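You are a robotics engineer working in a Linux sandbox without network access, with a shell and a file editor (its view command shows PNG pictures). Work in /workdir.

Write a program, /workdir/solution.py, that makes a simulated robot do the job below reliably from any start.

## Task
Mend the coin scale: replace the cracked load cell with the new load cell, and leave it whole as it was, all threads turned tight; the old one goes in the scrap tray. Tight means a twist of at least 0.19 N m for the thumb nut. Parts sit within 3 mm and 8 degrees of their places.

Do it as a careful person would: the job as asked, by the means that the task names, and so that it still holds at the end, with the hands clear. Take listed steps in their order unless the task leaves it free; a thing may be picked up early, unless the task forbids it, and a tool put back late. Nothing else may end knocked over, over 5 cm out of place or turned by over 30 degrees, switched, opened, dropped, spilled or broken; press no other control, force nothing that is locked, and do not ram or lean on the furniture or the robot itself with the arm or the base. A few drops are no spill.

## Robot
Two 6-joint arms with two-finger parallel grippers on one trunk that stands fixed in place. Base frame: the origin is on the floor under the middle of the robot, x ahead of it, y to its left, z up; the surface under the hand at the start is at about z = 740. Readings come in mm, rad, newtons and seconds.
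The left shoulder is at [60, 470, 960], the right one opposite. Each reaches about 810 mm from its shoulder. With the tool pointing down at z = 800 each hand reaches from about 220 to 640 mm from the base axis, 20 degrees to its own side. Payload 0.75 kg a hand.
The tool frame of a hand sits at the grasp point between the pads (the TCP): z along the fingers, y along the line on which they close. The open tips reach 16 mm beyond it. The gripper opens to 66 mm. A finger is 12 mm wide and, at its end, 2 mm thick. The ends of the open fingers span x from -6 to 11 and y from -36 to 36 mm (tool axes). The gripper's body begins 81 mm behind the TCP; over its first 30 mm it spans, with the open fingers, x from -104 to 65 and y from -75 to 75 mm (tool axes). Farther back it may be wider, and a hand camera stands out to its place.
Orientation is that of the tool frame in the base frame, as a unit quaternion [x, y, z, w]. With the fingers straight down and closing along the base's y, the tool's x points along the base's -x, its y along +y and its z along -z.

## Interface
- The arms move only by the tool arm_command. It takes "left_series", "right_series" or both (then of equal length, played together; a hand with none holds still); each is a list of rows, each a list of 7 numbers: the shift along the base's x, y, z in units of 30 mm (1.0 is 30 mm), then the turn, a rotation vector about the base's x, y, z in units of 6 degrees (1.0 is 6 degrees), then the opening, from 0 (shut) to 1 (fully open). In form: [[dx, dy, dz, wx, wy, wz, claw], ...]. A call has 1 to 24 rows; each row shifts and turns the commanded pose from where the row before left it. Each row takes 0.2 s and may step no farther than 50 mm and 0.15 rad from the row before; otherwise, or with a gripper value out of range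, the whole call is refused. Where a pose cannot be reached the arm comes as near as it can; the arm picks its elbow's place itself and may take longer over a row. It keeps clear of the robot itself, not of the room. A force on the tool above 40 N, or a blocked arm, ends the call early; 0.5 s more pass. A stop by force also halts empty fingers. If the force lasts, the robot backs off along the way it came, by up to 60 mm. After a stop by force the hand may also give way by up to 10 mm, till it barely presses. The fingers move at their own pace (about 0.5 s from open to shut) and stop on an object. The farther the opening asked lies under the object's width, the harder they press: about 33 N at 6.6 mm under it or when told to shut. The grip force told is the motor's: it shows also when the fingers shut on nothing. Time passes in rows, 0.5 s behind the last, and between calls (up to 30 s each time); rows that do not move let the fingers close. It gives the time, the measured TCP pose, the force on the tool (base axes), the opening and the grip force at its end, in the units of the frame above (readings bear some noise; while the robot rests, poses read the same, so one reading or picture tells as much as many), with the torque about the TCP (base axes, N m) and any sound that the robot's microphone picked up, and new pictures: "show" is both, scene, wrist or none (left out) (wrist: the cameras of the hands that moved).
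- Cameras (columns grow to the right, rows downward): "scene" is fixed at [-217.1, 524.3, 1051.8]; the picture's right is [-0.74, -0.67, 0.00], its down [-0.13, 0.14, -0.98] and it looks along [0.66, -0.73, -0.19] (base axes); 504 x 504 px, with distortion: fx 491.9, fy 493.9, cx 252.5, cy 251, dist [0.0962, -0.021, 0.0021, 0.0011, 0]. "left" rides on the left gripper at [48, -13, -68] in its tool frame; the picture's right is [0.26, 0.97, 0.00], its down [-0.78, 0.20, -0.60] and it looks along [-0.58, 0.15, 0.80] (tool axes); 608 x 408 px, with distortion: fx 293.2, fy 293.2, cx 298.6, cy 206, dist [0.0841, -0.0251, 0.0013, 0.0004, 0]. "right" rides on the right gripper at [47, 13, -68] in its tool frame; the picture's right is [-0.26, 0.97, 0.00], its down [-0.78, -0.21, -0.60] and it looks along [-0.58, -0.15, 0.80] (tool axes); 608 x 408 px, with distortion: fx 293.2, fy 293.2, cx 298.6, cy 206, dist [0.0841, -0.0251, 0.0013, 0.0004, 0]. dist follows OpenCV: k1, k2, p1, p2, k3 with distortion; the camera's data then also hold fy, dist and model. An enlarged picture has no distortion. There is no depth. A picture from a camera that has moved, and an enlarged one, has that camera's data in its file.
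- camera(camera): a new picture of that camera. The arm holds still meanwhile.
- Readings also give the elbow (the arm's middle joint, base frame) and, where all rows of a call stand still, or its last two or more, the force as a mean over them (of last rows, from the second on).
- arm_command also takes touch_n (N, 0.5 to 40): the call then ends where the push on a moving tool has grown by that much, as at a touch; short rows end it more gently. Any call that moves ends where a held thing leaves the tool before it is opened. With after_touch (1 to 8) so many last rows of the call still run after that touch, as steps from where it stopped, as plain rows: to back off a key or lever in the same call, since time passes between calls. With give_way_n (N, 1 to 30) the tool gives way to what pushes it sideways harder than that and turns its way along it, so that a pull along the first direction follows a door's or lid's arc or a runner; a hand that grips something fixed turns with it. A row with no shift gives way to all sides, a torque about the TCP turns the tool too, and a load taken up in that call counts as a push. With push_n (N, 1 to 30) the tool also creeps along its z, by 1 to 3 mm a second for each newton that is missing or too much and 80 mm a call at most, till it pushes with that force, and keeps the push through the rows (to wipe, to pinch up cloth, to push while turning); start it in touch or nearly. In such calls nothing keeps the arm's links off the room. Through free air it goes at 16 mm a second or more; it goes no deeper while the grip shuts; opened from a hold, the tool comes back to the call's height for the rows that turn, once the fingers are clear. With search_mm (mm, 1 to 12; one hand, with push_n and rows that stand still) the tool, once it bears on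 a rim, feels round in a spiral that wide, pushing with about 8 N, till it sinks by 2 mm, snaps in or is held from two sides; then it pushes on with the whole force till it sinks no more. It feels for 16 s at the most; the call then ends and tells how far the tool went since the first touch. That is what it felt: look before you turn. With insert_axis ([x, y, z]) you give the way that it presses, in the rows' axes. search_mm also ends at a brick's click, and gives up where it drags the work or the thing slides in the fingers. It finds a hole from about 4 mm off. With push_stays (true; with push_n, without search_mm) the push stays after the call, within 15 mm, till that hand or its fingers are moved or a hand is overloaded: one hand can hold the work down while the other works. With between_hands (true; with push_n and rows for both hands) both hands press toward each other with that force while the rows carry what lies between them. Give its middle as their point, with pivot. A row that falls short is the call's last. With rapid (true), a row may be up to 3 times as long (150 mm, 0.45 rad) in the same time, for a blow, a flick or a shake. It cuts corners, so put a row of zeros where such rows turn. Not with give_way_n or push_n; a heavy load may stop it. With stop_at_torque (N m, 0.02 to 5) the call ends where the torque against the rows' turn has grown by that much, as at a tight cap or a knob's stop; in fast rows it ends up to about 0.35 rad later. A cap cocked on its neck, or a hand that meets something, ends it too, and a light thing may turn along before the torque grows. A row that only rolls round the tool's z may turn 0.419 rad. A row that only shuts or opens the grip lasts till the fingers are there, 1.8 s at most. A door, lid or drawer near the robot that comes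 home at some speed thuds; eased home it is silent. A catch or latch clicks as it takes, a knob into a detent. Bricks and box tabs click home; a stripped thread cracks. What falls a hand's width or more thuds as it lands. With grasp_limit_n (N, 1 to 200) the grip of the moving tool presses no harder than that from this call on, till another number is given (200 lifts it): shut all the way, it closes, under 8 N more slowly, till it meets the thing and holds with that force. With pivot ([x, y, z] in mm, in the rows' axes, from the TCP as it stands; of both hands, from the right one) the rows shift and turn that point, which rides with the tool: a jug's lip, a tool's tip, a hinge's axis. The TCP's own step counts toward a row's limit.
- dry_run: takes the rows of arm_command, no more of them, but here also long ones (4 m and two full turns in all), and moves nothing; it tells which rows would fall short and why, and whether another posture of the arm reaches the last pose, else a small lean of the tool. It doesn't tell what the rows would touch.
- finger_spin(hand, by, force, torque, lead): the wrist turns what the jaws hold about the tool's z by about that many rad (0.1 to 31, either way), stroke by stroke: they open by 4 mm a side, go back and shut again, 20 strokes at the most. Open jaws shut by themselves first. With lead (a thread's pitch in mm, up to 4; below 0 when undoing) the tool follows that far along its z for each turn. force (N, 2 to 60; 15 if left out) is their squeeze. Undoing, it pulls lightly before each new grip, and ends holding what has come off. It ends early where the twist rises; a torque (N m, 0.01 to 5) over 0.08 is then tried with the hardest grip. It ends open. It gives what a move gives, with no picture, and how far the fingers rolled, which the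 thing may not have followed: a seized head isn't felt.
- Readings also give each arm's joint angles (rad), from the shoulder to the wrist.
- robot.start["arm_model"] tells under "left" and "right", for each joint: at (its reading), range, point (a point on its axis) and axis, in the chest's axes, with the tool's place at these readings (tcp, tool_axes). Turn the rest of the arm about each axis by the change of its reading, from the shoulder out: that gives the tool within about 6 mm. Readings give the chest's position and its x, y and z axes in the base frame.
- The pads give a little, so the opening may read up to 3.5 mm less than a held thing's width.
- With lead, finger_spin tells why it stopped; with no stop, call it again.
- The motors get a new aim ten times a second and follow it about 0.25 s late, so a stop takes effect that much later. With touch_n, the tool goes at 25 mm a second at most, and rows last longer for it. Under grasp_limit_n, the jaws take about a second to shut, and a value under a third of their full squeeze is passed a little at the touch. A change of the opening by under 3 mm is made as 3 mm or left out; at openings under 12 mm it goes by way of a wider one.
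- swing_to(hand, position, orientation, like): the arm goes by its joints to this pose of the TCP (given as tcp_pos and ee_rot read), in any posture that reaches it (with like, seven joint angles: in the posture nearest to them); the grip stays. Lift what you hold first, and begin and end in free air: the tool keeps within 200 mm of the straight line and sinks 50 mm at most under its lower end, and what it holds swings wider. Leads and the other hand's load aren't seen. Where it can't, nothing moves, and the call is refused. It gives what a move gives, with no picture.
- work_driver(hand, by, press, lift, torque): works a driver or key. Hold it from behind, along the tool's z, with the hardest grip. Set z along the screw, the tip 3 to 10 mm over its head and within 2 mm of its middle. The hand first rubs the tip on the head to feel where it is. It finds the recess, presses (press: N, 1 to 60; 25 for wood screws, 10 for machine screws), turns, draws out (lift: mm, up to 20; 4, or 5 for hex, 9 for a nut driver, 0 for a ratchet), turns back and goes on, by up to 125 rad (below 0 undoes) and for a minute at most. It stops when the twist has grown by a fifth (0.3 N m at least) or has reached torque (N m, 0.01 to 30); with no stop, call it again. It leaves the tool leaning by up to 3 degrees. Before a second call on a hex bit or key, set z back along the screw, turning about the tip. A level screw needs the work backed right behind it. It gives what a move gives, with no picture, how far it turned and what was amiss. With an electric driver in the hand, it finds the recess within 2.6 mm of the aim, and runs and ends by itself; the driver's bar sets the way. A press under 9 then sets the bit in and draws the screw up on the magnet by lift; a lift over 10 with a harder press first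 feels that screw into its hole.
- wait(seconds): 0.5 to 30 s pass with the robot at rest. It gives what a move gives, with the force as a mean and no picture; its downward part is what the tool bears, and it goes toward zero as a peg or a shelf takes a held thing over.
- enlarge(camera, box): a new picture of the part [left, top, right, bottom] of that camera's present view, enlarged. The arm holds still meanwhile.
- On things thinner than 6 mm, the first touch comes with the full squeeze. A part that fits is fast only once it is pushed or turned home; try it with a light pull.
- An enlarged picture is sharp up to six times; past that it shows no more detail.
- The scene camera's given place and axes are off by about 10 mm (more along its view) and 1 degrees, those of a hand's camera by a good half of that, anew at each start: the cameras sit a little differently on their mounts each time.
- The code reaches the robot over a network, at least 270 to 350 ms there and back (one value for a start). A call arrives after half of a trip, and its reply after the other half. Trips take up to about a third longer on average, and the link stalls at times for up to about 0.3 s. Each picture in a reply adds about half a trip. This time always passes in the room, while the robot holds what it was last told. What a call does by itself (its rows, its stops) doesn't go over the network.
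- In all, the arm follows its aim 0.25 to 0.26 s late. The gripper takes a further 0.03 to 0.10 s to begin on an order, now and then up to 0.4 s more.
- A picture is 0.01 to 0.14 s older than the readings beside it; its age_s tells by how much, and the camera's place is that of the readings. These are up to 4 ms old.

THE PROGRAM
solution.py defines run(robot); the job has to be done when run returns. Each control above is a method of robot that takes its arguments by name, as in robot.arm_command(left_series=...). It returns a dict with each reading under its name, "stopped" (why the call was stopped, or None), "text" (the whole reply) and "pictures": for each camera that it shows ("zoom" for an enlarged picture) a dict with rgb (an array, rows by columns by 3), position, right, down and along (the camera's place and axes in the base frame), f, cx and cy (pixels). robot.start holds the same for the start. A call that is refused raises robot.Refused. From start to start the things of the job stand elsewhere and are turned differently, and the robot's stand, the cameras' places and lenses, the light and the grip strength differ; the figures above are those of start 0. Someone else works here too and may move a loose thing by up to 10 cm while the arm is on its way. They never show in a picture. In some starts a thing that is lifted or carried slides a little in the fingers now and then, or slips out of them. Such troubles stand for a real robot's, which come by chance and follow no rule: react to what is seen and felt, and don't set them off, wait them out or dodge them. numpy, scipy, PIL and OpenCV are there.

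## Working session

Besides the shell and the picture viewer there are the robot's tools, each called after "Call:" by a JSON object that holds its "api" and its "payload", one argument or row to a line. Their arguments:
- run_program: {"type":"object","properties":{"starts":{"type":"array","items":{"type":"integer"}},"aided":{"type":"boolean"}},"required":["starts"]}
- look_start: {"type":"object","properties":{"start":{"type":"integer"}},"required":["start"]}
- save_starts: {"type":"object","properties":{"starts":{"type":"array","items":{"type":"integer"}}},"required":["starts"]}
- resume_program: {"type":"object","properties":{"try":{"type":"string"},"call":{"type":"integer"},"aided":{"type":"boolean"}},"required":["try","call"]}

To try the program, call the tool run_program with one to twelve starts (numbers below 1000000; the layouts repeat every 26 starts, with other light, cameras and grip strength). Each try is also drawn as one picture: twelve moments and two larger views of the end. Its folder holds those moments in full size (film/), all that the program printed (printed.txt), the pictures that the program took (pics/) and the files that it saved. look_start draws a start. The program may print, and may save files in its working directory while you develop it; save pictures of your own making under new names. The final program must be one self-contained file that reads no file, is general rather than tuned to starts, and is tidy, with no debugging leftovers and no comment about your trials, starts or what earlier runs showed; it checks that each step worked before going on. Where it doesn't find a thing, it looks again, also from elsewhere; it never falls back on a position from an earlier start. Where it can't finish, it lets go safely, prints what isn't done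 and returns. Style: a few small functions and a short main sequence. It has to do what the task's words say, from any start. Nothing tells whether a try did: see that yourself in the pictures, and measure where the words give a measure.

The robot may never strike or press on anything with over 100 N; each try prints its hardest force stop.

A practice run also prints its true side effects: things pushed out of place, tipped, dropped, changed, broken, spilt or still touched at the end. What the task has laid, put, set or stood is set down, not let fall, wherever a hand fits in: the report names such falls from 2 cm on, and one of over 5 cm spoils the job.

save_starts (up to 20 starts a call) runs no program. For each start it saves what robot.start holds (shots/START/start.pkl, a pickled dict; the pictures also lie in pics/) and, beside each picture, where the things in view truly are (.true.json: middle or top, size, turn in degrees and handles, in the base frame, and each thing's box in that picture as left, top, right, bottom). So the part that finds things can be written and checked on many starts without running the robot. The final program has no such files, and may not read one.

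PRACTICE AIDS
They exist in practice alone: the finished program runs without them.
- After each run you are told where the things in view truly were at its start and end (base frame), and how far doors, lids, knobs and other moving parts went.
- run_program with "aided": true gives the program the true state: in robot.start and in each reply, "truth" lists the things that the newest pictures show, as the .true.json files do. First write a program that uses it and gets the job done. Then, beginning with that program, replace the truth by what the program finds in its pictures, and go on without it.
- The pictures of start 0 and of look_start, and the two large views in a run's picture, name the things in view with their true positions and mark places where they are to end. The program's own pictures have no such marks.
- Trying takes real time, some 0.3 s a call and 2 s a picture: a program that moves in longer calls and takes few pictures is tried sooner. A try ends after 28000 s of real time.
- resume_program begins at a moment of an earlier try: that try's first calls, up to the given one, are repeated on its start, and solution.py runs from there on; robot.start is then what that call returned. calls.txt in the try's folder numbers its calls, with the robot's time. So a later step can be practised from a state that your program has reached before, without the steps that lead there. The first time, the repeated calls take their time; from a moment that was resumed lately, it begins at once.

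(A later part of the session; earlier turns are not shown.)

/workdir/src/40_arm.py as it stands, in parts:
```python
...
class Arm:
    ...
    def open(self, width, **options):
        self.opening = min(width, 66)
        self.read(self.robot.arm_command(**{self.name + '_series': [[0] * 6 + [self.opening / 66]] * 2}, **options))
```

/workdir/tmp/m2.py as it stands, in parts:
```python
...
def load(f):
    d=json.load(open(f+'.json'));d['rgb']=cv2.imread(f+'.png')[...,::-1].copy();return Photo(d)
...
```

```bash
cd /workdir && d=$(ls -d runs/018*13*); ls $d; sed -n '/snapshot surveyed/,/snapshot carrier/p' $d/log.txt | cut -c1-230
```

```text
calls.txt
film
film.png
log.pkl
log.txt
pics
printed.txt
solution.py
[42 112s] === snapshot surveyed
[42 112s] ROUTE coin scoop right lean 24 grip at [ -0.   -24.88  31.69] x [-0.   -0.91 -0.41] from [  0.  -25.   62.3   0.    0.    0. ] to [   4. -188.    0.    0.    0.    0.] whole
[44 119s] move right 26 to [ -0.   -49.88 124.19] err [ 1.31 -2.72  0.28 -0.07 -0.13 -0.05] dq [-4.  -7.7 13.4 -0.8 -5.3 -5.1] F [-8.2 -7.9 -0.4] M [ 0.04 -0.04 -0.08] w 65.9  
[45 119s]   scale right share 0.75 miss [ 0.6  -0.32 -0.76 -0.06  0.09 -0.14] sd [0.13 0.13 0.17 0.09 0.07 0.09] 
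[46 121s] move right 2 to [ -0.01 -49.88 113.21] err [-1.1  -0.71 -1.49 -0.62  0.24  0.08] dq [ 1.8  5.  -7.5 -6.8 12.3  5.7] F [-4.6 -5.9  0.7] M [-0.02  0.03 -0.03] w 65.9  
[47 121s]   scale right share 0.73 miss [-0.77  0.92 -0.5   0.28 -0.09  0.12] sd [0.13 0.13 0.15 0.08 0.07 0.09] 
[48 123s] move right 3 to [  0.02 -49.93  94.06] err [-0.55  1.13  1.88  0.02 -0.18  0.18] dq [ 2.4 -1.1 -4.2 -2.5  2.8  0.7] F [-2.  -0.8  2.2] M [-0.06  0.11 -0.05] w 65.9  
[49 124s] move right 1 to [ -0.   -49.89  94.  ] err [ 0.63  0.7   1.22  0.09 -0.26  0.17] dq [ 0.5  0.7 -5.1 -1.7  0.9 -2.2] F [0.7 1.3 1.4] M [-0.06  0.06  0.03] w 65.9  
[50 126s] open right 0 -> 56.2 33.2 F [3.4 3.3 4.6] M [-0.07  0.14  0.03] at [  1.33 -49.46  93.78]
[51 128s] move right 5 to [  1.35 -49.51 113.84] err [ 0.58 -1.29 -7.28 -0.63  0.4  -0.19] dq [-1.2 15.3 -8.  -4.1  4.4  4.6] F [-1.5  0.2 -5.3] M [ 0.04 -0.05  0.04] w 56.2  
[52 128s]   scale right share 0.80 miss [-0.95  0.99 -0.07 -0.26 -0.7  -0.12] sd [0.47 0.78 0.24 0.43 0.22 0.17] 
[52 128s]   spot coin scoop held True share 0.70 n 224 moved [0.94 0.59 0.29 0.27 0.4  0.33] at [  1.56 -25.84  75.12  -0.42   0.54   0.07]
[53 133s] move right 18 to [   4.18 -213.32   43.59] err [ 0.64 -1.   -2.46 -0.27  0.12 -0.23] dq [-1.1  5.6 -2.4 -4.8 -1.1  5.9] F [1.6 1.5 0.7] M [-0.05  0.07  0.03] w 56.2  
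[54 133s]   scale right share 0.71 miss [ 0.43 -0.83  1.16 -0.05 -0.3  -0.36] sd [0.51 0.93 0.52 0.12 0.18 0.14] 
[54 133s]   spot coin scoop held True share 0.70 n 224 moved [-0.29 -0.27  0.05 -0.18  0.59  0.19] at [   5.29 -190.57   10.79   -0.49    0.64   -0.29]
[55 136s] move right 4 to [   3.91 -212.74   28.13] err [ 2.54  0.31  3.42  0.6   0.03 -0.34] dq [-5.2 -3.  -5.  10.9  5.2 -4.4] F [ 0.7 -2.4  8.5] M [-0.25  0.32  0.07] w 56.2  
[56 137s] move right 1 to [   6.45 -212.43   31.55] err [ 0.29  0.43  0.19  0.1  -0.06 -0.1 ] dq [ 0.3 -0.  -0.1  2.1 -2.  -0.2] F [ 1.8 -0.5  6.1] M [-0.16  0.25  0.04] w 56.2  
[57 138s] open right 68 -> 65.9 0.0 F [ 0.8 -0.1  2. ] M [-0.03  0.07  0.  ] at [   6.79 -211.72   31.43]
[58 140s] move right 3 to [   6.78 -211.72   59.59] err [-1.08 -0.27 -1.86 -0.06  0.22 -0.21] dq [ 0.7  1.7  3.9  2.  -3.1  2.1] F [ 0.2  0.3 -2.9] M [0.04 0.   0.04] w 65.9  
[59 140s]   scale right share 0.72 miss [ 0.59  0.76  0.82  0.09 -0.36 -0.08] sd [0.52 0.68 0.54 0.12 0.17 0.14] 
[59 140s]   spot coin scoop  True share 0.78 n 211 moved [-0.03  1.55 -2.01 -0.39  0.48  0.25] at [   6.62 -185.8    -1.37    0.21    0.53   -0.07]
[59 140s] === snapshot scoop
[59 140s] ROUTE scoop carrier left lean 0 grip at [-0.  -0.  21.9] x [-0. -1. -0.] from [  0. -25.  50.   0.   0.   0.] to [-56. 172.   0.   0.   0.   0.] whole
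[61 148s] move right 30 to [-167.42 -550.56  220.36] err [ 1.36  2.4   1.45  0.73 -0.83  0.24] dq [-0.9 -7.   0.7 13.9 -7.8 -9.5] F [3.  0.7 0.5] M [ 0.03 -0.06  0.01] w 65.9  
[63 158s] move left 42 to [ -0.01 -25.01 102.9 ] err [ 2.54  2.24  0.19 -0.27  0.09 -0.08] dq [-7.4 -2.3  3.7  4.5 -3.9 -9.5] F [-6.5  7.7 -1. ] M [-0.02 -0.07 -0.08] w 44.0  
[64 158s]   scale left share 0.69 miss [-0.2  -0.53 -2.04  0.69 -0.72 -0.25] sd [0.13 0.13 0.16 0.09 0.07 0.07] 
[65 160s] move left 2 to [ -0.01 -25.    91.95] err [ 0.38  0.24  0.35 -0.04 -0.02  0.25] dq [-0.8 -0.7  0.2  0.2 -0.2  3.5] F [-2.9  2.1  1.3] M [ 0.   -0.07 -0.07] w 44.0  
[66 160s]   scale left share 0.70 miss [-2.11  1.34 -2.59  0.39  0.61 -0.1 ] sd [0.12 0.12 0.15 0.08 0.07 0.06] REFUSED
[66 160s]   scale not seen, share 0.70 967
[67 163s] move left 3 to [ -0.02 -24.99  71.98] err [ 0.18 -0.87  1.41  0.04  0.24  0.08] dq [ -0.1   6.3 -17.1   2.6  14.2   0.8] F [ 1.  -0.5  2. ] M [0.08 0.   0.04] w 44.0  
[68 164s] open left 0 -> 29.6 33.2 F [0.7 0.7 5. ] M [0.03 0.02 0.05] at [ -0.26 -25.96  71.8 ]
[69 166s] move left 6 to [ -0.27 -25.95  94.89] err [-1.31  0.82 -5.58  0.49  0.14 -0.22] dq [ 2.   5.9  7.5 -4.2 -5.4 -1.2] F [ 1.1 -0.4 -3.2] M [-0.06  0.04  0.01] w 29.6  
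[70 166s]   scale left share 0.75 miss [ 1.03  0.24  0.04 -0.06  0.29  0.21] sd [0.32 0.41 0.17 0.17 0.18 0.15] 
[70 166s]   spot scoop carrier held True share 0.75 n 125 moved [-0.58 -0.18 -1.19  0.24  0.7   0.18] at [ -1.37 -24.05  66.27   0.75   0.95   0.04]
[71 171s] move left 17 to [-56.38 171.3   35.58] err [-1.97  1.41 -0.89  0.15  0.17 -0.32] dq [-0.  -1.6  7.4 -0.8 -1.8 -5. ] F [ 0.4 -0.5  1.9] M [0.03 0.05 0.05] w 29.6  
[72 171s]   scale not seen, share 0.00 0
[72 171s]   spot scoop carrier held True share 0.73 n 125 moved [-0.21 -0.   -0.02  0.07  0.78  0.09] at [-58.72 173.4   11.68   0.08   1.08  -0.15]
[73 174s] move left 5 to [-56.07 171.35  20.02] err [-0.61  1.19  3.37 -0.04  0.2   0.16] dq [-2.8 -9.8  2.6  4.1  9.6 -3.3] F [-3.4  2.9 16.6] M [-0.15  0.43 -0.14] w 29.6  
[74 175s] move left 1 to [-56.68 172.54  23.39] err [ 0.  -0.1  0.1  0.  -0.   0. ] dq [ 0.2 -0.1 -0.2 -0.   0.4  0.2] F [ 1.5 -0.1  8.7] M [-0.08  0.24 -0.08] w 29.6  
[75 176s] open left 42 -> 42.5 0.1 F [ 1.9 -0.2  2.1] M [ 0.06  0.04 -0.02] at [-57.89 172.54  22.5 ]
[76 178s] move left 3 to [-57.89 172.54  51.51] err [-1.39  1.13 -1.84  0.19  0.31  0.11] dq [-0.5  3.   3.   0.1  0.4  1.3] F [ 0.   1.4 -3.4] M [ 0.03 -0.03  0.  ] w 42.5  
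[77 178s]   scale not seen, share 0.00 0
[77 178s]   spot scoop carrier  True share 0.77 n 125 moved [-0.63 -0.37 -0.84 -0.06  2.19 -0.14] at [-57.32 172.8   -0.46  -0.11   2.39   0.02]
[77 178s] === snapshot carrier
```

View /workdir/start0/pics/000_scene.png

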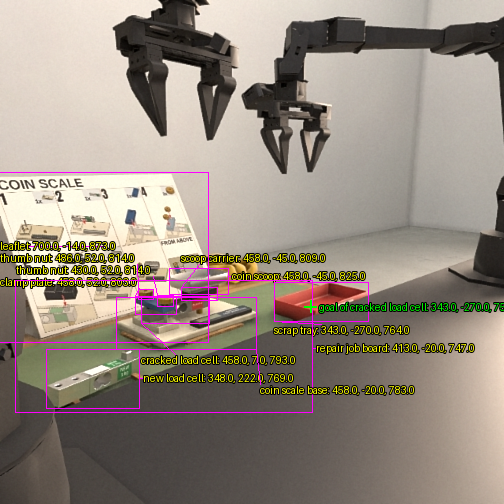

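```bash
cd /workdir && cat > tmp/est.py <<'E'
import pickle,glob,numpy as np
from scipy.optimize import minimize
np.set_printoptions(suppress=True,precision=2,linewidth=200)
seqs=[]
for d in glob.glob('runs/018*'):
    L=[e for e in pickle.load(open(d+'/log.pkl','rb')) if e['kind']=='move']
    for h in('left','right'): seqs.append([e for e in L if e['hand']==h])
print([len(s) for s in seqs])
def run(j,p,out=False):
    droop,play,fric,gain,fade,flip,gp=p;E=[]
    for s in seqs:
        sag=rest=lag=slack=0;q0=None
        for e in s:
            if q0 is None: q0=e['q'][j];continue
            lev=e['J'][2,j];mv=e['q'][j]-q0
            l0=lag
            if e['n']>8: lag=np.sign(e['lag'][j]) if e['lag'][j] else np.sign(mv)
            else: lag=np.clip(lag+mv*1000/abs(flip),-1,1)
            rest*=np.exp(-abs(mv)*1000/abs(fade)) if e['n']<=8 else 0
            pred=droop*lev/100+sag+rest+lag*(play+fric*abs(lev)/100+slack)
            err=(e['aim'][j]-e['q'][j])*1000-pred
            q0=e['q'][j]
            if e['free'] and not e['stop']:
                if abs(mv)>0.0012: E.append((err,e['n'],lag*l0))
                t=err+rest
                if abs(mv)>0.0012: sag+=gain*t;slack+=gp*t*lag;rest=t*(1-gain-gp*lag*lag)
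                else: rest=t
    E=np.array(E)
    if out: return len(E),np.std(E[:,0]).round(2),'short',np.sqrt(np.mean(E[E[:,1]<=8,0]**2)).round(2),'same',np.sqrt(np.mean(E[(E[:,1]<=8)&(E[:,2]>0),0]**2)).round(2),'long',np.sqrt(np.mean(E[E[:,1]>8,0]**2)).round(2)
    return np.mean(np.sqrt(E[:,0]**2+4))
for j in range(6):
    p0=np.array([[0,5.5,0,.3,30,2,.1],[5.1,0,2.4,.3,30,2,.1],[2.3,7,0,.3,30,2,.1],[0,1,0,.3,30,2,.1],[0,.5,0,.3,30,2,.1],[0,3.6,0,.3,30,2,.1]][j],float)
    r=minimize(lambda p:run(j,p),p0,method='Nelder-Mead',options=dict(maxfev=700,initial_simplex=np.vstack([p0,p0+np.diag([1,2,.5,.2,30,2,.1])])))
    print(j,run(j,p0,1),'\n  ',r.x,run(j,r.x,1))
E
python3 tmp/est.py
```

```text
[8, 65, 87, 30, 108, 28, 42, 28]
0 (149, np.float64(105.64), 'short', np.float64(3.76), 'same', np.float64(2.11), 'long', np.float64(119.03)) 
   [0.91 5.62 0.06 0.08 4.37 3.33 0.18] (149, np.float64(105.55), 'short', np.float64(2.12), 'same', np.float64(1.89), 'long', np.float64(119.12))
1 (250, np.float64(480.17), 'short', np.float64(7.76), 'same', np.float64(6.7), 'long', np.float64(628.61)) 
   [ 5.49 -0.77  2.67  0.01  3.78  3.99  0.02] (250, np.float64(434.33), 'short', np.float64(6.48), 'same', np.float64(6.16), 'long', np.float64(569.06))
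2 (262, np.float64(142.21), 'short', np.float64(8.7), 'same', np.float64(8.17), 'long', np.float64(187.33)) 
   [ 2.45  2.55  1.22  0.1  11.39  4.57 -0.05] (262, np.float64(142.97), 'short', np.float64(7.89), 'same', np.float64(7.86), 'long', np.float64(188.62))
3 (219, np.float64(101.31), 'short', np.float64(3.59), 'same', np.float64(3.6), 'long', np.float64(127.27)) 
   [ 3.14  0.61  0.18  0.14  8.77 -0.02 -0.04] (219, np.float64(98.74), 'short', np.float64(3.03), 'same', np.float64(3.38), 'long', np.float64(124.24))
4 (272, np.float64(410.97), 'short', np.float64(5.8), 'same', np.float64(5.29), 'long', np.float64(555.88)) 
   [1.6  0.17 0.26 0.11 7.3  2.9  0.13] (272, np.float64(401.88), 'short', np.float64(5.38), 'same', np.float64(4.64), 'long', np.float64(544.11))
5 (249, np.float64(182.03), 'short', np.float64(6.75), 'same', np.float64(7.43), 'long', np.float64(232.38)) 
   [ 0.03  5.78 -0.2   0.23  2.62  2.29  0.22] (249, np.float64(170.25), 'short', np.float64(6.14), 'same', np.float64(6.82), 'long', np.float64(217.48))
```

```bash
cd /workdir && d=$(ls -d runs/018*13*); sed -n '/snapshot undone1/,$p' $d/log.txt | grep -v 'scale ' | cut -c1-200 | head -90
```

```text
[216 460s] === snapshot undone1
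[216 460s] ROUTE thumb nut left lean 0 grip at [-0.   0.  19.9] x [-1.  0. -0.] from [28.   72.   64.99  0.    0.    0.  ] to [ 64. 160.   0.   0.   0.   0.] whole
[218 467s] move left 25 to [ 28.23  72.06 110.34] err [-0.46 -1.02  2.07 -0.15  0.08 -0.34] dq [ 0.9 -1.8 -3.8  3.1  5.2 -5.9] F [-1.2  0.9 -2.7] M [-0.08 -0.06 -0.03] w 38.5  
[219 467s]   spot thumb nut  True share 0.69 n 116 moved [-0.84 -0.34 -1.3  -2.76  6.51 -1.33] at [27.16 71.66 63.7  -2.84  6.48 -1.33]
[220 470s] move left 4 to [29.53 72.6  97.75] err [-0.14  1.04 -0.82  0.44 -0.05  0.02] dq [ 1.   1.   0.6 -6.9  1.8  3.6] F [-6.1  3.9  0.2] M [ 0.   -0.08  0.04] w 38.5  
[221 470s]   spot thumb nut  True share 0.67 n 114 moved [-0.27 -0.5   0.26 -1.54  0.32 -2.84] at [26.91 71.18 64.01 -4.7   6.62 -4.09]
[222 472s] move left 3 to [29.33 72.72 83.66] err [ 0.56 -0.02  0.5   0.02 -0.1   0.01] dq [-0.1  0.1 -2.1 -1.5  0.7  0.7] F [ 0.9 -1.   0.8] M [0.07 0.04 0.03] w 38.5  
[223 473s] open left 0 -> 25.2 33.0 F [ 3.5 -2.3  6. ] M [0.12 0.04 0.01] at [29.88 72.7  83.76]
[224 475s] move left 4 to [29.89 72.73 98.74] err [-0.82  0.62 -4.68  0.17  0.69  0.08] dq [-1.7 11.1 -3.6  4.3  4.3 -1. ] F [ 1.  -1.5 -3.3] M [-0.05 -0.08 -0.01] w 25.2  
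[225 475s]   spot thumb nut held True share 0.69 n 99 moved [ 0.41  0.79 -0.47  3.45  0.39  1.1 ] at [26.32 72.43 73.84 -0.9   7.78 -3.06]
[226 479s] move left 12 to [ 64.01 160.82  32.35] err [ 0.05  0.09  0.01 -0.28  0.04 -0.15] dq [-2.1 -0.7  1.7  6.1 -2.  -8. ] F [-0.1 -1.1  1.4] M [0.09 0.05 0.03] w 25.2  
[227 479s]   spot thumb nut held True share 0.70 n 101 moved [-0.08 -0.11  0.2   0.63 -0.03  1.72] at [ 62.84 161.62  14.4   -0.05  -0.03   1.47]
[228 482s] move left 5 to [ 64.18 160.78  17.07] err [ 1.39 -0.25  3.79 -0.05  0.04  0.31] dq [-1.1 -3.4 -8.2  0.4 11.6  5. ] F [-5.7  3.5  9.6] M [0.17 0.16 0.02] w 25.2  
[229 483s] move left 1 to [ 65.58 160.53  20.83] err [ 0.59 -0.51 -0.01 -0.11  0.01  0.  ] dq [-0.3  1.9 -3.7  2.2  1.1 -1.5] F [-7.5  2.5  4.7] M [-0.01 -0.02 -0.02] w 25.2  
[230 484s] open left 38 -> 38.1 0.1 F [-5.5  2.3  2.4] M [-0.07 -0.05  0.01] at [ 66.29 160.21  19.99]
[231 486s] move left 3 to [ 66.35 160.12  43.15] err [ 1.48 -0.67 -1.53  0.   -0.1   0.47] dq [ 0.3  6.5 -6.8 -1.2 -1.9  9.1] F [ 3.8 -1.8 -2.1] M [-0.08 -0.03 -0.02] w 38.1  
[232 486s]   spot thumb nut  True share 0.70 n 112 moved [ 0.29 -1.25  1.25 -1.05 -1.28  0.56] at [ 65.75 158.41   1.82  -1.08  -1.23   0.88]
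[232 486s] === snapshot nut1
[232 486s] ROUTE clamp plate left lean 0 grip at [-0.   0.  19.4] x [-1.  0. -0.] from [ 0. 72. 50.  0.  0.  0.] to [ 40. 304.   0.   0.   0.   0.] whole
[233 490s] move left 12 to [ 0.14 71.89 90.88] err [-0.74  1.13  1.27  0.07 -0.07 -0.28] dq [-0.1 -6.2  6.9 -1.9 -0.8 -4.2] F [-1.3  0.1  1.5] M [-0.01 -0.03 -0.01] w 42.2  
[235 492s] move left 2 to [ 0.04 71.96 80.85] err [-0.59  0.52 -0.14  0.1   0.24  0.01] dq [-0.6  0.5 -0.5  1.4  4.4 -1. ] F [-0.3  1.   1.2] M [ 0.05  0.   -0.07] w 42.2  
[237 494s] move left 2 to [-0.01 72.01 69.53] err [ 0.12 -0.4   0.78 -0.03 -0.06 -0.08] dq [ 0.6 -0.9 -1.2 -0.3  0.9 -0.7] F [1.1 0.1 1.9] M [ 0.02  0.03 -0.08] w 42.2  
[238 495s] open left 0 -> 27.4 32.8 F [-3.8  2.2  2.7] M [-0.08 -0.16 -0.03] at [-0.29 72.12 68.64]
[239 497s] move left 8 to [-0.31 72.13 98.89] err [-1.54  1.65 -6.38  0.59  0.44  0.01] dq [ 0.7 10.   4.8 -3.5 -2.4  2.3] F [ 1.1  0.5 -4.7] M [-0.02 -0.03 -0.06] w 27.4  
[240 497s]   spot clamp plate held True share 0.75 n 124 moved [-1.14  0.14 -1.37  0.79  0.25 -0.05] at [-2.09 73.52 73.56  1.08  0.7  -0.15]
[241 503s] move left 19 to [ 40.17 304.56  32.11] err [-0.61 -0.4  -2.79 -0.14  0.24  0.01] dq [-0.3  6.6 -0.4  4.4 -2.5 -3. ] F [ 0.3 -0.6  1.2] M [0.05 0.06 0.01] w 27.4  
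[242 503s]   spot clamp plate held True share 0.70 n 122 moved [-0.07  0.09  0.09  1.04 -0.25 -0.1 ] at [ 38.7  303.96   9.4    0.91  -0.18  -0.03]
[243 505s] move left 4 to [ 40.91 304.53  16.92] err [ 0.57 -0.49  3.4   0.22 -0.04  0.08] dq [ 2.6 -6.2 -3.2 -5.9  9.1  8.4] F [-8.   0.4  7.1] M [ 0.15 -0.05  0.07] w 27.4  
[244 506s] move left 1 to [ 41.48 304.04  20.32] err [ 0.2  -0.1   0.2  -0.11  0.12 -0.  ] dq [-0.9  0.9 -2.7  3.   3.5 -2.9] F [-6.4  1.5  3.1] M [ 0.07 -0.16  0.04] w 27.4  
[245 508s] open left 40 -> 40.3 0.1 F [-2.9  0.9  1.8] M [-0.05  0.05  0.05] at [ 42.98 303.83  20.7 ]
[246 509s] move left 2 to [ 42.97 303.83  41.01] err [-0.68  0.49 -0.51  0.13  0.23  0.12] dq [-0.1  1.3 -0.3 -2.1  3.2  3.4] F [ 0.2  1.  -2.5] M [ 0.02 -0.05 -0.02] w 40.3  
[247 509s]   spot clamp plate  True share 0.76 n 125 moved [ 0.23 -0.02  0.43  1.86 -0.59 -0.07] at [ 40.81 303.57   0.83   2.08  -0.63   0.02]
[247 509s] === snapshot plate
[247 509s] ROUTE cracked load cell left lean 0 grip at [-0.  22.  21.9] x [-0. -1. -0.] from [ 0. 27. 28.  0.  0.  0.] to [-140.  -32.    0.    0.    0.  180.] half
[249 521s] move left 38 to [-0.06 49.03 93.41] err [ 1.48  1.03  1.47 -0.21 -0.21  0.34] dq [-3.5 -4.2  2.5  0.4 -3.5  2.3] F [-2.9  1.1  2.1] M [-0.01 -0.01 -0.03] w 36.3  
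[251 523s] move left 2 to [ 0.   48.97 82.46] err [ 1.07 -0.41  2.19 -0.08 -0.19  0.01] dq [-0.3 -1.8 -4.4 -1.2  2.8  0.2] F [ 0.3 -0.6  3.2] M [0.07 0.02 0.  ] w 36.3  
[253 525s] move left 5 to [-0.05 49.01 49.96] err [ 0.55 -0.47  0.64 -0.01  0.02 -0.25] dq [-0.1  1.5 -5.2  0.4  3.9 -4.6] F [1.1 0.7 1.9] M [ 0.08  0.08 -0.03] w 36.3  
[254 527s] open left 0 -> 21.5 33.1 F [-1.1  1.8  2.9] M [-0.08 -0.1  -0.01] at [ 0.2  48.54 50.21]
[255 529s] move left 6 to [ 0.17 48.55 74.24] err [-2.38  1.58 -6.48  0.58  0.38  0.01] dq [ 2.   8.3  7.8 -3.6 -4.4  3.6] F [ 0.2 -0.9 -5. ] M [-0.02 -0.01 -0.03] w 21.5  
[256 529s]   spot cracked load cell held True share 0.72 n 183 moved [-1.91  0.23 -1.03  0.27  5.31 -0.21] at [-3.37 28.49 44.19  0.87  6.26 -0.19]
[258 540s] move left 45 to [-141.09  -52.96   35.55] err [ 0.17  0.45 -0.62  0.2   0.05  0.17] dq [-0.4  2.3 -2.1 -1.1  3.   3.3] F [ 0.7 -0.9  0.8] M [ 0.02 -0.01  0.02] w 21.5  
[259 540s]   spot cracked load cell held True share 0.74 n 225 moved [ 1.89  0.04  0.83 -0.14 -5.02  0.1 ] at [-143.33  -31.19   12.52    0.01   -4.31 -179.58]
[260 543s] move left 5 to [-139.9   -53.33   19.54] err [-0.3  -1.46  2.84  0.    0.08  0.01] dq [ 1.5 -1.5 -8.1  1.3 10.3  1.1] F [ 0.7 -0.2 10.2] M [0.12 0.03 0.01] w 21.5  
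[261 544s] move left 1 to [-140.2   -54.79   22.38] err [ 0.  -0.   0.1  0.  -0.   0. ] dq [ 0.  -0.2 -0.  -0.   0.2  0. ] F [-0.6  2.5  6.6] M [-0.21 -0.01 -0.05] w 21.5  
[262 546s] open left 34 -> 33.7 0.0 F [-0.6  3.2  0.8] M [-0.05 -0.01 -0.02] at [-141.09  -53.37   20.31]
[263 547s] move left 4 to [-141.04  -53.37   61.81] err [-0.39  1.02 -3.3   0.17  0.15  0.1 ] dq [-0.6  4.5  3.8  0.9 -4.4  0.7] F [ 0.8 -0.9 -3.4] M [-0.04  0.   -0.01] w 33.7  
[264 547s]   spot cracked load cell  True share 0.81 n 240 moved [ 0.13  0.57  0.82 -0.32  1.46  0.2 ] at [-140.37  -34.01    0.68   -0.35    1.35 -179.83]
[264 547s] ROUTE cracked load cell right lean 0 grip at [-0.  22.  21.9] x [-0. -1. -0.] from [-140.37  -34.01    0.68   -0.35    1.35 -179.83] to [-115.4  -250.56    0.03   -0.82    1.54  179.94] who
[266 555s] move left 25 to [-204.53  368.37  220.45] err [-2.03 -1.49 -2.26 -0.04 -0.66 -0.47] dq [ 10.1 -13.2  16.5  -0.8 -14.7   2. ] F [ 3.8 -1.   0.9] M [-0.06 -0.06  0.04] w 33.7  
[269 568s] move right 53 to [-140.82  -56.15   65.93] err [ 1.53 -2.2  -2.74 -0.09  0.19  0.45] dq [ -5.2   0.9   7.8   2.6  -6.1 -13.8] F [-4.2 -7.2  1.3] M [0.08 0.01 0.03] w 35.9  
[270 568s]   spot cracked load cell  True share 0.80 n 249 moved [ 1.24 -0.24 -1.33 -0.15 -3.01  0.34] at [-141.58  -33.77   -0.68   -0.5    -1.66 -179.48]
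[271 570s] move right 2 to [-140.73  -56.     53.47] err [ 0.27  1.73  0.22  0.2  -0.   -0.06] dq [ 0.4  4.1 -8.9  1.7  1.6  1. ] F [1.4 1.8 0.7] M [-0.07 -0.01 -0.04] w 35.9  
[272 571s] move right 1 to [-140.75  -55.96   53.51] err [-0.62  0.28 -2.    0.05  0.27 -0.05] dq [-0.4  4.1 -0.9  4.7 -1.7 -1. ] F [ 3.4  5.1 -0.6] M [ 0.06 -0.05 -0.05] w 35.9  
[273 571s]   spot cracked load cell  True share 0.79 n 249 moved [-0.22 -0.   -0.8  -0.08  0.66  0.12] at [-141.38  -33.76   -1.49   -0.59   -1.   -179.36]
[274 574s] move right 4 to [-140.75  -56.     20.23] err [ 0.57 -0.07  2.4  -0.19  0.14 -0.24] dq [-1.2  0.1 -8.7  0.4 12.7  3.3] F [0.6 1.9 1.2] M [-0.06  0.04 -0.03] w 35.9  
[275 575s] open right 0 -> 21.5 33.3 F [3.2 5.6 6.5] M [-0.12 -0.01 -0.12] at [-139.86  -56.27   21.56]
[276 577s] move right 6 to [-139.86  -56.28   45.59] err [-1.17 -2.95 -6.08 -0.66  0.14  0.08] dq [ 0.6  5.8 10.2 -3.5 -4.8  0.1] F [ 1.9  2.6 -4.4] M [ 0.01 -0.04  0.05] w 21.5  
[277 577s]   spot cracked load cell held True share 0.75 n 222 moved [-1.34  0.14  0.87 -0.24  2.21  0.24] at [-140.84  -36.63   16.38   -0.16    1.33 -178.99]
[278 582s] move right 17 to [-115.95 -273.26   34.84] err [-2.2  -1.55 -2.65  0.15  0.12  0.33] dq [ -0.6   0.3  12.4   5.  -12.7 -10.2] F [0.  1.5 0.6] M [-0.07  0.05 -0.02] w 21.5  
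[279 582s]   spot cracked load cell held True share 0.78 n 223 moved [ 0.07  0.04 -0.    0.21 -0.31 -0.03] at [-118.22 -252.42   10.04   -0.77    0.63 -179.84]
[280 585s] move right 4 to [-115.77 -272.97   19.16] err [-0.84 -1.36  6.65 -0.3   0.17 -0.07] dq [ -0.2 -17.3   0.9  -3.   22.2   3.4] F [-4.1 -5.1 17.8] M [-0.15  0.19  0.12] w 21.5  
[281 586s] move right 1 to [-116.62 -274.34   25.81] err [ 0.1  0.1  0.2 -0.  -0.  -0. ] dq [ 0.  -0.2 -0.6 -0.1  0.8  0.1] F [1.7 0.8 7.1] M [ 0.   -0.13  0.01] w 21.5  
[282 587s] open right 34 -> 33.7 0.1 F [-0.5 -1.7  1.2] M [ 0.04 -0.06  0.03] at [-118.27 -275.49   25.38]
[283 589s] move right 4 to [-118.27 -275.5    66.88] err [-0.34 -1.71  0.12 -0.38  0.11 -0.19] dq [-0.8 -0.8  1.  -4.6  5.7  5.5] F [-0.3 -0.5 -2. ] M [ 0.06 -0.02  0.06] w 33.7  
[284 589s]   spot cracked load cell  True share 0.81 n 236 moved [ 0.95 -0.55 -0.87  0.26 -4.07  0.13] at [-117.22 -251.48    2.68   -0.26   -2.7  -179.99]
[284 589s] === snapshot old
[287 602s] move right 49 to [-167.16 -550.27  221.02] err [-0.56  1.06  1.61 -0.28 -0.24 -0.37] dq [ 8.9 -6.8 -0.2 -5.1  2.8 16.8] F [ 0.3  0.7 -2.6] M [-0.04 -0.09 -0.08] w 33.7  
[289 611s] move left 34 to [-19.99  72.   110.  ] err [ 1.67  2.95 -0.75  0.3   0.23  0.66] dq [-5.8  3.2 -3.6  0.1  8.5  3.4] F [-3.4  4.1  0.6] M [-0.05 -0.05 -0.03] w 33.7  
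[292 622s] move left 41 to [ -0.58 109.98  99.78] err [-0.05 -0.44 -0.75  0.28 -0.08 -0.37] dq [ 2.5  2.8 -3.4 -6.3  1.7  0.1] F [-2.  -0.5  1. ] M [ 0.06 -0.03  0.04] w 33.7  
[293 622s] === snapshot pins
[293 622s] cpu 42.441773274
```

```bash
cd /workdir && cat > tmp/est2.py <<'E'
import pickle,glob,numpy as np
np.set_printoptions(suppress=True,precision=1,linewidth=200)
d=glob.glob('runs/018*13')[0]
L=[e for e in pickle.load(open(d+'/log.pkl','rb')) if e['kind']=='move' and e['hand']=='left']
q0=L[0]['q']
for e in L[:16]+L[-45:]:
    off=(e['aim']-e['q'])
    print(e['call'],e['n'],'F' if e['free'] else '-','mv',((e['q']-q0)*1000).round(),'off',off*1000,'cart',e['J']@off,'q2 %.2f'%e['q'][2],e['F']);q0=e['q']
E
python3 tmp/est2.py
```

```text
1 16 F mv [0. 0. 0. 0. 0. 0.] off [-10.5 -21.7   1.    2.6   1.9  -8.7] cart [-0.7  1.8  4.3 -0.2 -1.1  0.1] q2 2.31 [ 3.9 -1.3  2.1]
24 17 F mv [ 741.  790. -888.   -8.   26.  575.] off [  7.4 -14.4 -15.3  -1.7   1.4   5.3] cart [ 0.  -4.7 11.4 -1.2 -1.1 -0.1] q2 1.42 [-4.   4.5 -0.9]
32 12 F mv [ 33. 130. -93. 134. 143. 649.] off [  5.7 -14.3 -13.3   0.    4.8  11. ] cart [-0.3 -3.9 10.3 -0.9 -0.8  0.3] q2 1.33 [-4.6  5.5 -1.3]
34 24 F mv [ -171.  -155.   382.   -57.  -507. -1228.] off [ -2.9 -40.9   8.5   1.2  -6.2  -2.7] cart [ 1.5  0.3 16.2 -1.5 -1.7  0.1] q2 1.71 [ 4.3 -3.8 -1. ]
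36 20 F mv [-193.   86. -239. -237.  376. -812.] off [ -5.1 -16.1 -11.1  -0.2   5.3  -3.3] cart [ 3.3  0.8 10.4 -0.6 -1.1  0.2] q2 1.47 [-5.4  2.4 -1. ]
38 18 F mv [ -90. -120.   35.  152.  198. 1089.] off [ -5.1 -37.2   2.3   4.    1.1   7.2] cart [-0.5  1.6 14.4 -0.9 -1.7  0.8] q2 1.51 [ 4.4 -2.5 -0.7]
40 11 F mv [ 109. -323.  395.  105.  -99.  614.] off [  5.2 -30.3   2.5   3.5   0.9   6.6] cart [-2.5 -1.2  8.8 -0.9 -1.2  0.1] q2 1.90 [ 4.4 -2.9  1. ]
42 19 F mv [-406. -490.  466.  -84. -129. -865.] off [ -9.3 -24.2   1.8   1.7   3.2  -7.1] cart [-1.2  1.6  4.1 -0.2 -1.1  0.2] q2 2.37 [ 3.1 -1.9  1.8]
63 42 F mv [  678.  1463. -1594.   -10.   136.  2724.] off [  7.8 -15.9 -12.2  -3.1   6.3  12.1] cart [-0.4 -5.2 12.8 -0.8 -1.   0.2] q2 0.77 [-6.5  7.7 -1. ]
65 2 F mv [  0.   9.  13.  12. -20.   8.] off [  5.7 -16.1  -0.8   1.    4.9   4.8] cart [-1.7 -3.2  9.5 -0.5 -0.4 -0. ] q2 0.79 [-2.9  2.1  1.3]
67 3 F mv [  1.  29.   9.   2. -33.  -3.] off [  5.4 -22.7  16.4  -3.3  -9.3  -1.8] cart [-1.3 -2.3  8.2 -0.5 -0.8 -0.4] q2 0.79 [ 1.  -0.5  2. ]
69 6 - mv [  3. -18. -19.  -4.  45.  -3.] off [  3.3 -50.1  -8.    1.9   1.7   0.5] cart [ 3.7 -7.2 31.2 -2.4 -2.2 -0.1] q2 0.78 [ 1.1 -0.4 -3.2]
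71 17 F mv [-238. -469. 1111.   -4. -661. -240.] off [ -1.8 -11.    4.   -2.1  -1.8   4.8] cart [ 1.1  0.5  3.6 -0.2 -0.5  0.3] q2 1.89 [ 0.4 -0.5  1.9]
73 5 - mv [  1.  25.   7. -11. -46.  15.] off [  8.2  -1.8   4.5  -6.6 -12.1  12. ] cart [-0.6 -2.6 -0.1 -0.1 -0.6 -0.1] q2 1.89 [-3.4  2.9 16.6]
74 1 - mv [ 0. -0. -0. -0.  0.  0.] off [  5.2 -11.4   7.4  -2.5  -2.9   8.5] cart [-1.3 -1.3  3.1 -0.2 -0.4  0.1] q2 1.89 [ 1.5 -0.1  8.7]
76 3 F mv [  0. -66.   0.   4.  72.  -0.] off [  5.9 -38.5  -6.2  -0.1  -3.    3.9] cart [ 6.6 -7.1 16.9 -1.5 -2.3 -0.1] q2 1.89 [ 0.   1.4 -3.4]
177 15 F mv [   73.   316.  -706.     4.   407. -4899.] off [  3.8 -39.6  -6.4   3.2   7.   -9.8] cart [ 3.2 -5.6 22.8 -1.5 -1.7 -0.7] q2 1.19 [ 1.1 -1.  -1. ]
179 1 F mv [  1.   0. -10.   0.  10.  -5.] off [ -1.4 -43.2  -6.1   5.7   1.9  -4.9] cart [ 5.5 -4.6 24.6 -1.9 -2.  -0.1] q2 1.18 [-2.1  0.5 -2.7]
181 15 - mv [  -3.   -6.    7.    4.   -7. 5576.] off [ -1.  -38.8  -7.5  -0.7   7.7  13.6] cart [ 5.  -3.  22.7 -1.3 -1.8  0.8] q2 1.18 [-2.9  1.3 -0.7]
183 15 F mv [   -1.     1.    -7.     0.    -1. -5571.] off [  1.8 -24.5  -4.    0.7   8.2  -9.8] cart [ 1.6 -2.5 14.2 -0.7 -0.9 -0.6] q2 1.18 [-1.4  0.6 -0.4]
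185 1 F mv [ 1.  5. -2. -2.  7. -7.] off [  5.5 -19.   -4.8   2.1   9.9  -6. ] cart [-0.4 -3.9 11.4 -0.6 -0.6 -0.6] q2 1.18 [-2.8  2.   0.7]
187 15 - mv [   2.    0.   -2.   -0.    4. 5575.] off [  4.3 -32.   -1.6   2.1   8.6  12.8] cart [ 0.7 -3.9 17.5 -1.  -1.1  0.5] q2 1.17 [ 2.5 -0.8  0.2]
189 15 F mv [   -1.    -1.     5.     0.    -5. -5570.] off [  3.8 -41.2  -1.6   1.6  11.   -9.1] cart [ 1.6 -4.  22.3 -1.2 -1.4 -0.7] q2 1.18 [ 4.3 -3.5 -1.2]
192 15 - mv [   0.   -2.   -1.   -2.    5. 5566.] off [  5.1 -43.4  -6.6   0.5  11.7  15.2] cart [ 2.6 -5.4 24.9 -1.3 -1.7  0.6] q2 1.18 [ 0.1 -0.3 -4.5]
194 15 F mv [   -0.    -1.    -3.     2.     6. -5566.] off [  1.1 -40.3  -0.    1.    4.2 -11.8] cart [ 3.  -3.2 21.4 -1.3 -1.6 -0.7] q2 1.17 [ 4.5 -3.1 -1.6]
197 15 - mv [  -0.   -1.    3.    0.   -0. 5569.] off [  1.  -43.5  -9.2   0.4  12.1  11.5] cart [ 4.4 -4.1 25.6 -1.4 -1.8  0.6] q2 1.18 [ 3.4 -2.7  0.4]
199 15 F mv [    0.    -3.     7.    -4.    -3. -5565.] off [  1.1 -37.9  -9.4   4.4   7.  -16.2] cart [ 4.3 -4.9 22.7 -1.6 -1.7 -0.9] q2 1.18 [-2.3  1.8 -1.3]
202 15 - mv [  -1.   -1.   -1.    4.   -0. 5569.] off [  1.9 -44.3  -4.8   1.3   5.8   9.5] cart [ 4.1 -4.6 24.8 -1.5 -1.9  0.5] q2 1.18 [ 2.8 -1.3  0.7]
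204 15 F mv [    2.    -3.    -4.    -1.     2. -5571.] off [  2.9 -35.8  -6.2   3.6   5.4 -15. ] cart [ 2.9 -4.9 20.8 -1.4 -1.6 -0.9] q2 1.18 [-1.3  1.1 -1.1]
207 15 - mv [  -1.   -5.    6.    2.   -6. 5574.] off [  4.4 -31.4  -7.7   1.1  12.2   7.9] cart [ 1.5 -4.3 18.8 -1.  -1.2  0.2] q2 1.18 [-0.8  2.1 -0.5]
209 15 F mv [    1.     5.    -2.     5.     5. -5576.] off [  2.5 -23.7  -6.7  -2.9   6.3 -10.9] cart [ 2.5 -2.9 14.5 -0.7 -1.2 -0.8] q2 1.18 [-3.9  2.7  0. ]
211 1 F mv [ 1.  4. -2. -6.  1. -4.] off [ -2.7 -23.9  -7.4  -1.3   5.9   7.7] cart [ 4.3 -1.2 14.8 -0.8 -1.2  0.6] q2 1.18 [-4.3  3.4  1. ]
213 4 - mv [  -3.   -0.   -0.    1.   -1. 1400.] off [ -2.  -41.7   3.3   2.4   7.2  10.3] cart [ 2.7 -1.2 21.2 -1.2 -1.3  0.8] q2 1.18 [ 5.6 -4.2 -0.1]
215 3 F mv [ -0. -27. -12.   2.  40.   5.] off [  0.3 -47.  -15.    0.8  14.6  -4.5] cart [ 5.2 -4.3 29.2 -1.7 -2.1 -0.3] q2 1.17 [ 1.8 -1.8 -2.8]
218 25 F mv [   1.  -12.  -19.    5.   25. 1990.] off [ -1.3 -43.7  -8.3  -2.    6.    8.5] cart [ 5.  -2.4 25.6 -1.5 -2.2  0.5] q2 1.15 [-1.2  0.9 -2.7]
220 4 F mv [-43.  76. -82. 100.  79. -82.] off [ -5.7 -21.4 -10.1   6.1   6.3  -4.6] cart [ 4.5 -0.9 14.4 -1.1 -1.   0.1] q2 1.07 [-6.1  3.9  0.2]
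222 3 F mv [-11.   6.  35.  34. -55. -75.] off [ -5.2 -21.1   2.3   4.8   6.3  -3.9] cart [ 1.8  1.  10.8 -0.7 -0.5  0.1] q2 1.10 [ 0.9 -1.   0.8]
224 4 - mv [ -3.  -8. -18.   8.  38.   1.] off [ -3.3 -56.1  -5.   -2.5   2.3   4.6] cart [ 7.6 -2.4 31.1 -1.7 -2.9  0.4] q2 1.08 [ 1.  -1.5 -3.3]
226 12 F mv [-151.  -33.  284.  -65. -355. -109.] off [ -3.1 -19.6   0.   -1.8   8.6   4.4] cart [ 2.4  0.9 10.  -0.2 -0.6  0.3] q2 1.37 [-0.1 -1.1  1.4]
228 5 - mv [  1.  37. -20.   2. -14. -22.] off [  2.3 -16.6  -1.    0.1  -3.8  -3.8] cart [ 3.4 -2.9  8.9 -0.5 -1.1 -0.3] q2 1.35 [-5.7  3.5  9.6]
229 1 - mv [-0.  2. -4.  2.  1. -1.] off [  1.6 -21.9  -5.6  -1.6   6.7   2.6] cart [ 4.1 -2.6 12.7 -0.4 -1.1 -0. ] q2 1.34 [-7.5  2.5  4.7]
231 3 F mv [  0. -33. -16.  -4.  52.  12.] off [  1.  -50.5  -2.6  -0.6   9.7  -0.7] cart [ 6.7 -3.6 26.9 -1.  -2.3 -0.2] q2 1.33 [ 3.8 -1.8 -2.1]
233 12 F mv [ 241. -104.    4.  -82.  125.  310.] off [  3.1 -17.3  -2.4   0.8   9.7   7.1] cart [-0.4 -1.9  9.4 -0.4 -0.4  0.2] q2 1.33 [-1.3  0.1  1.5]
235 2 F mv [ -1.  17.  -0.   5. -17.   5.] off [  2.9 -20.4   0.6   1.    5.    6.5] cart [ 0.1 -2.2 10.2 -0.6 -0.6  0.2] q2 1.33 [-0.3  1.   1.2]
237 2 F mv [  1.  16.  11.  -1. -29.   1.] off [  2.9 -19.2   1.9  -0.5   5.9   6.8] cart [-0.2 -1.6  9.2 -0.4 -0.5  0.2] q2 1.34 [1.1 0.1 1.9]
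239 8 - mv [  0. -32. -21.  -3.  70.   2.] off [  2.4 -53.5 -13.6   2.8   8.7   4.2] cart [ 5.9 -6.9 30.9 -2.2 -2.5  0.2] q2 1.32 [ 1.1  0.5 -4.7]
241 19 F mv [-490.  -69.  388.   25. -331. -504.] off [ -3.1 -23.2   2.9  -2.7   8.8   2.3] cart [ 1.6  1.5  9.6 -0.  -0.7  0.2] q2 1.71 [ 0.3 -0.6  1.2]
243 4 - mv [ -6.  25.  -8.  17. -16. -16.] off [ -6.6 -14.4  -3.9   5.   -1.4  -7.3] cart [ 5.   1.3  7.3 -0.4 -1.1  0.2] q2 1.70 [-8.   0.4  7.1]
244 1 - mv [-1.  1. -3.  3.  4. -3.] off [ -3.  -21.5  -4.5  -3.9   4.2   4. ] cart [ 5.3  1.  10.6 -0.1 -1.2  0.2] q2 1.70 [-6.4  1.5  3.1]
246 2 F mv [ -0. -42.  -6.  -5.  48.   7.] off [ -3.8 -46.   -7.1  -1.2   4.6   4.9] cart [10.   0.1 22.2 -0.4 -2.7  0.4] q2 1.69 [ 0.2  1.  -2.5]
249 38 F mv [ 529.  134. -466.  -44.  327. 2129.] off [  6.8 -20.7  -0.9  -2.5   9.4   3.9] cart [-1.4 -2.9 11.1 -0.4 -0.6 -0.2] q2 1.23 [-2.9  1.1  2.1]
251 2 F mv [  3.  14.   7.   0. -25.  -6.] off [  5.8 -20.6   4.6   1.3   5.2  -2.6] cart [-2.  -2.6  9.5 -0.5 -0.4 -0.4] q2 1.23 [ 0.3 -0.6  3.2]
253 5 F mv [ -0.  54.  24.   2. -74.  -4.] off [  5.2 -22.8   8.3   0.5   2.4   3.8] cart [-1.5 -2.4  9.7 -0.5 -0.5 -0.1] q2 1.26 [1.1 0.7 1.9]
255 6 - mv [  2. -29.  -8.  -4.  50.   4.] off [  3.2 -54.5 -11.8   4.2   8.4  -1.9] cart [ 5.9 -8.4 31.7 -2.3 -2.4 -0.2] q2 1.25 [ 0.2 -0.9 -5. ]
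258 45 F mv [  308.    54.    21.    82.   -35. -2865.] off [  5.3 -24.    8.6   1.7   0.9  -3. ] cart [-2.  -2.5 10.1 -0.8 -0.4 -0.4] q2 1.27 [ 0.7 -0.9  0.8]
260 5 - mv [ 25.   7.  32. -71. -78.  50.] off [  4.5 -21.7  15.9  -2.4  -8.2   4.4] cart [-1.6 -1.   7.1 -0.6 -0.5 -0.1] q2 1.30 [ 0.7 -0.2 10.2]
261 1 - mv [ 0. -0. -0. -0.  0.  0.] off [  5.9 -23.    7.7  -1.1   1.9   5.5] cart [-1.9 -2.5  9.9 -0.6 -0.4 -0.1] q2 1.30 [-0.6  2.5  6.6]
263 4 F mv [  0. -65. -10.  -2.  87.   5.] off [  6.6 -51.6  -6.3  -2.    6.5   4.8] cart [ 1.7 -9.  28.1 -2.5 -1.6 -0.2] q2 1.29 [ 0.8 -0.9 -3.4]
266 25 F mv [ -921. -1280.  1097.     0.   156.   167.] off [-11.  -22.  -11.8  -0.8  19.5  -4.1] cart [-0.4  2.3  7.5 -0.1 -0.8  0.4] q2 2.39 [ 3.8 -1.   0.9]
289 34 F mv [ 671.  997. -727. -357. -473. 1386.] off [  6.1 -20.  -11.9  -1.2   5.1   0.4] cart [ 2.  -5.7 13.3 -1.  -1.2 -0.3] q2 1.66 [-3.4  4.1  0.6]
292 41 F mv [ -303.    32.   -16.   755.    66. -2352.] off [ -6.  -21.1   0.4   7.5   6.8  -5.5] cart [ 2.   0.6 10.3 -0.8 -0.6  0.2] q2 1.65 [-2.  -0.5  1. ]
```

```bash
cd /workdir && K=1.6 N=2 python3 tools/show.py 018_start13 290 293 64 66
```

```text
(no output)
```

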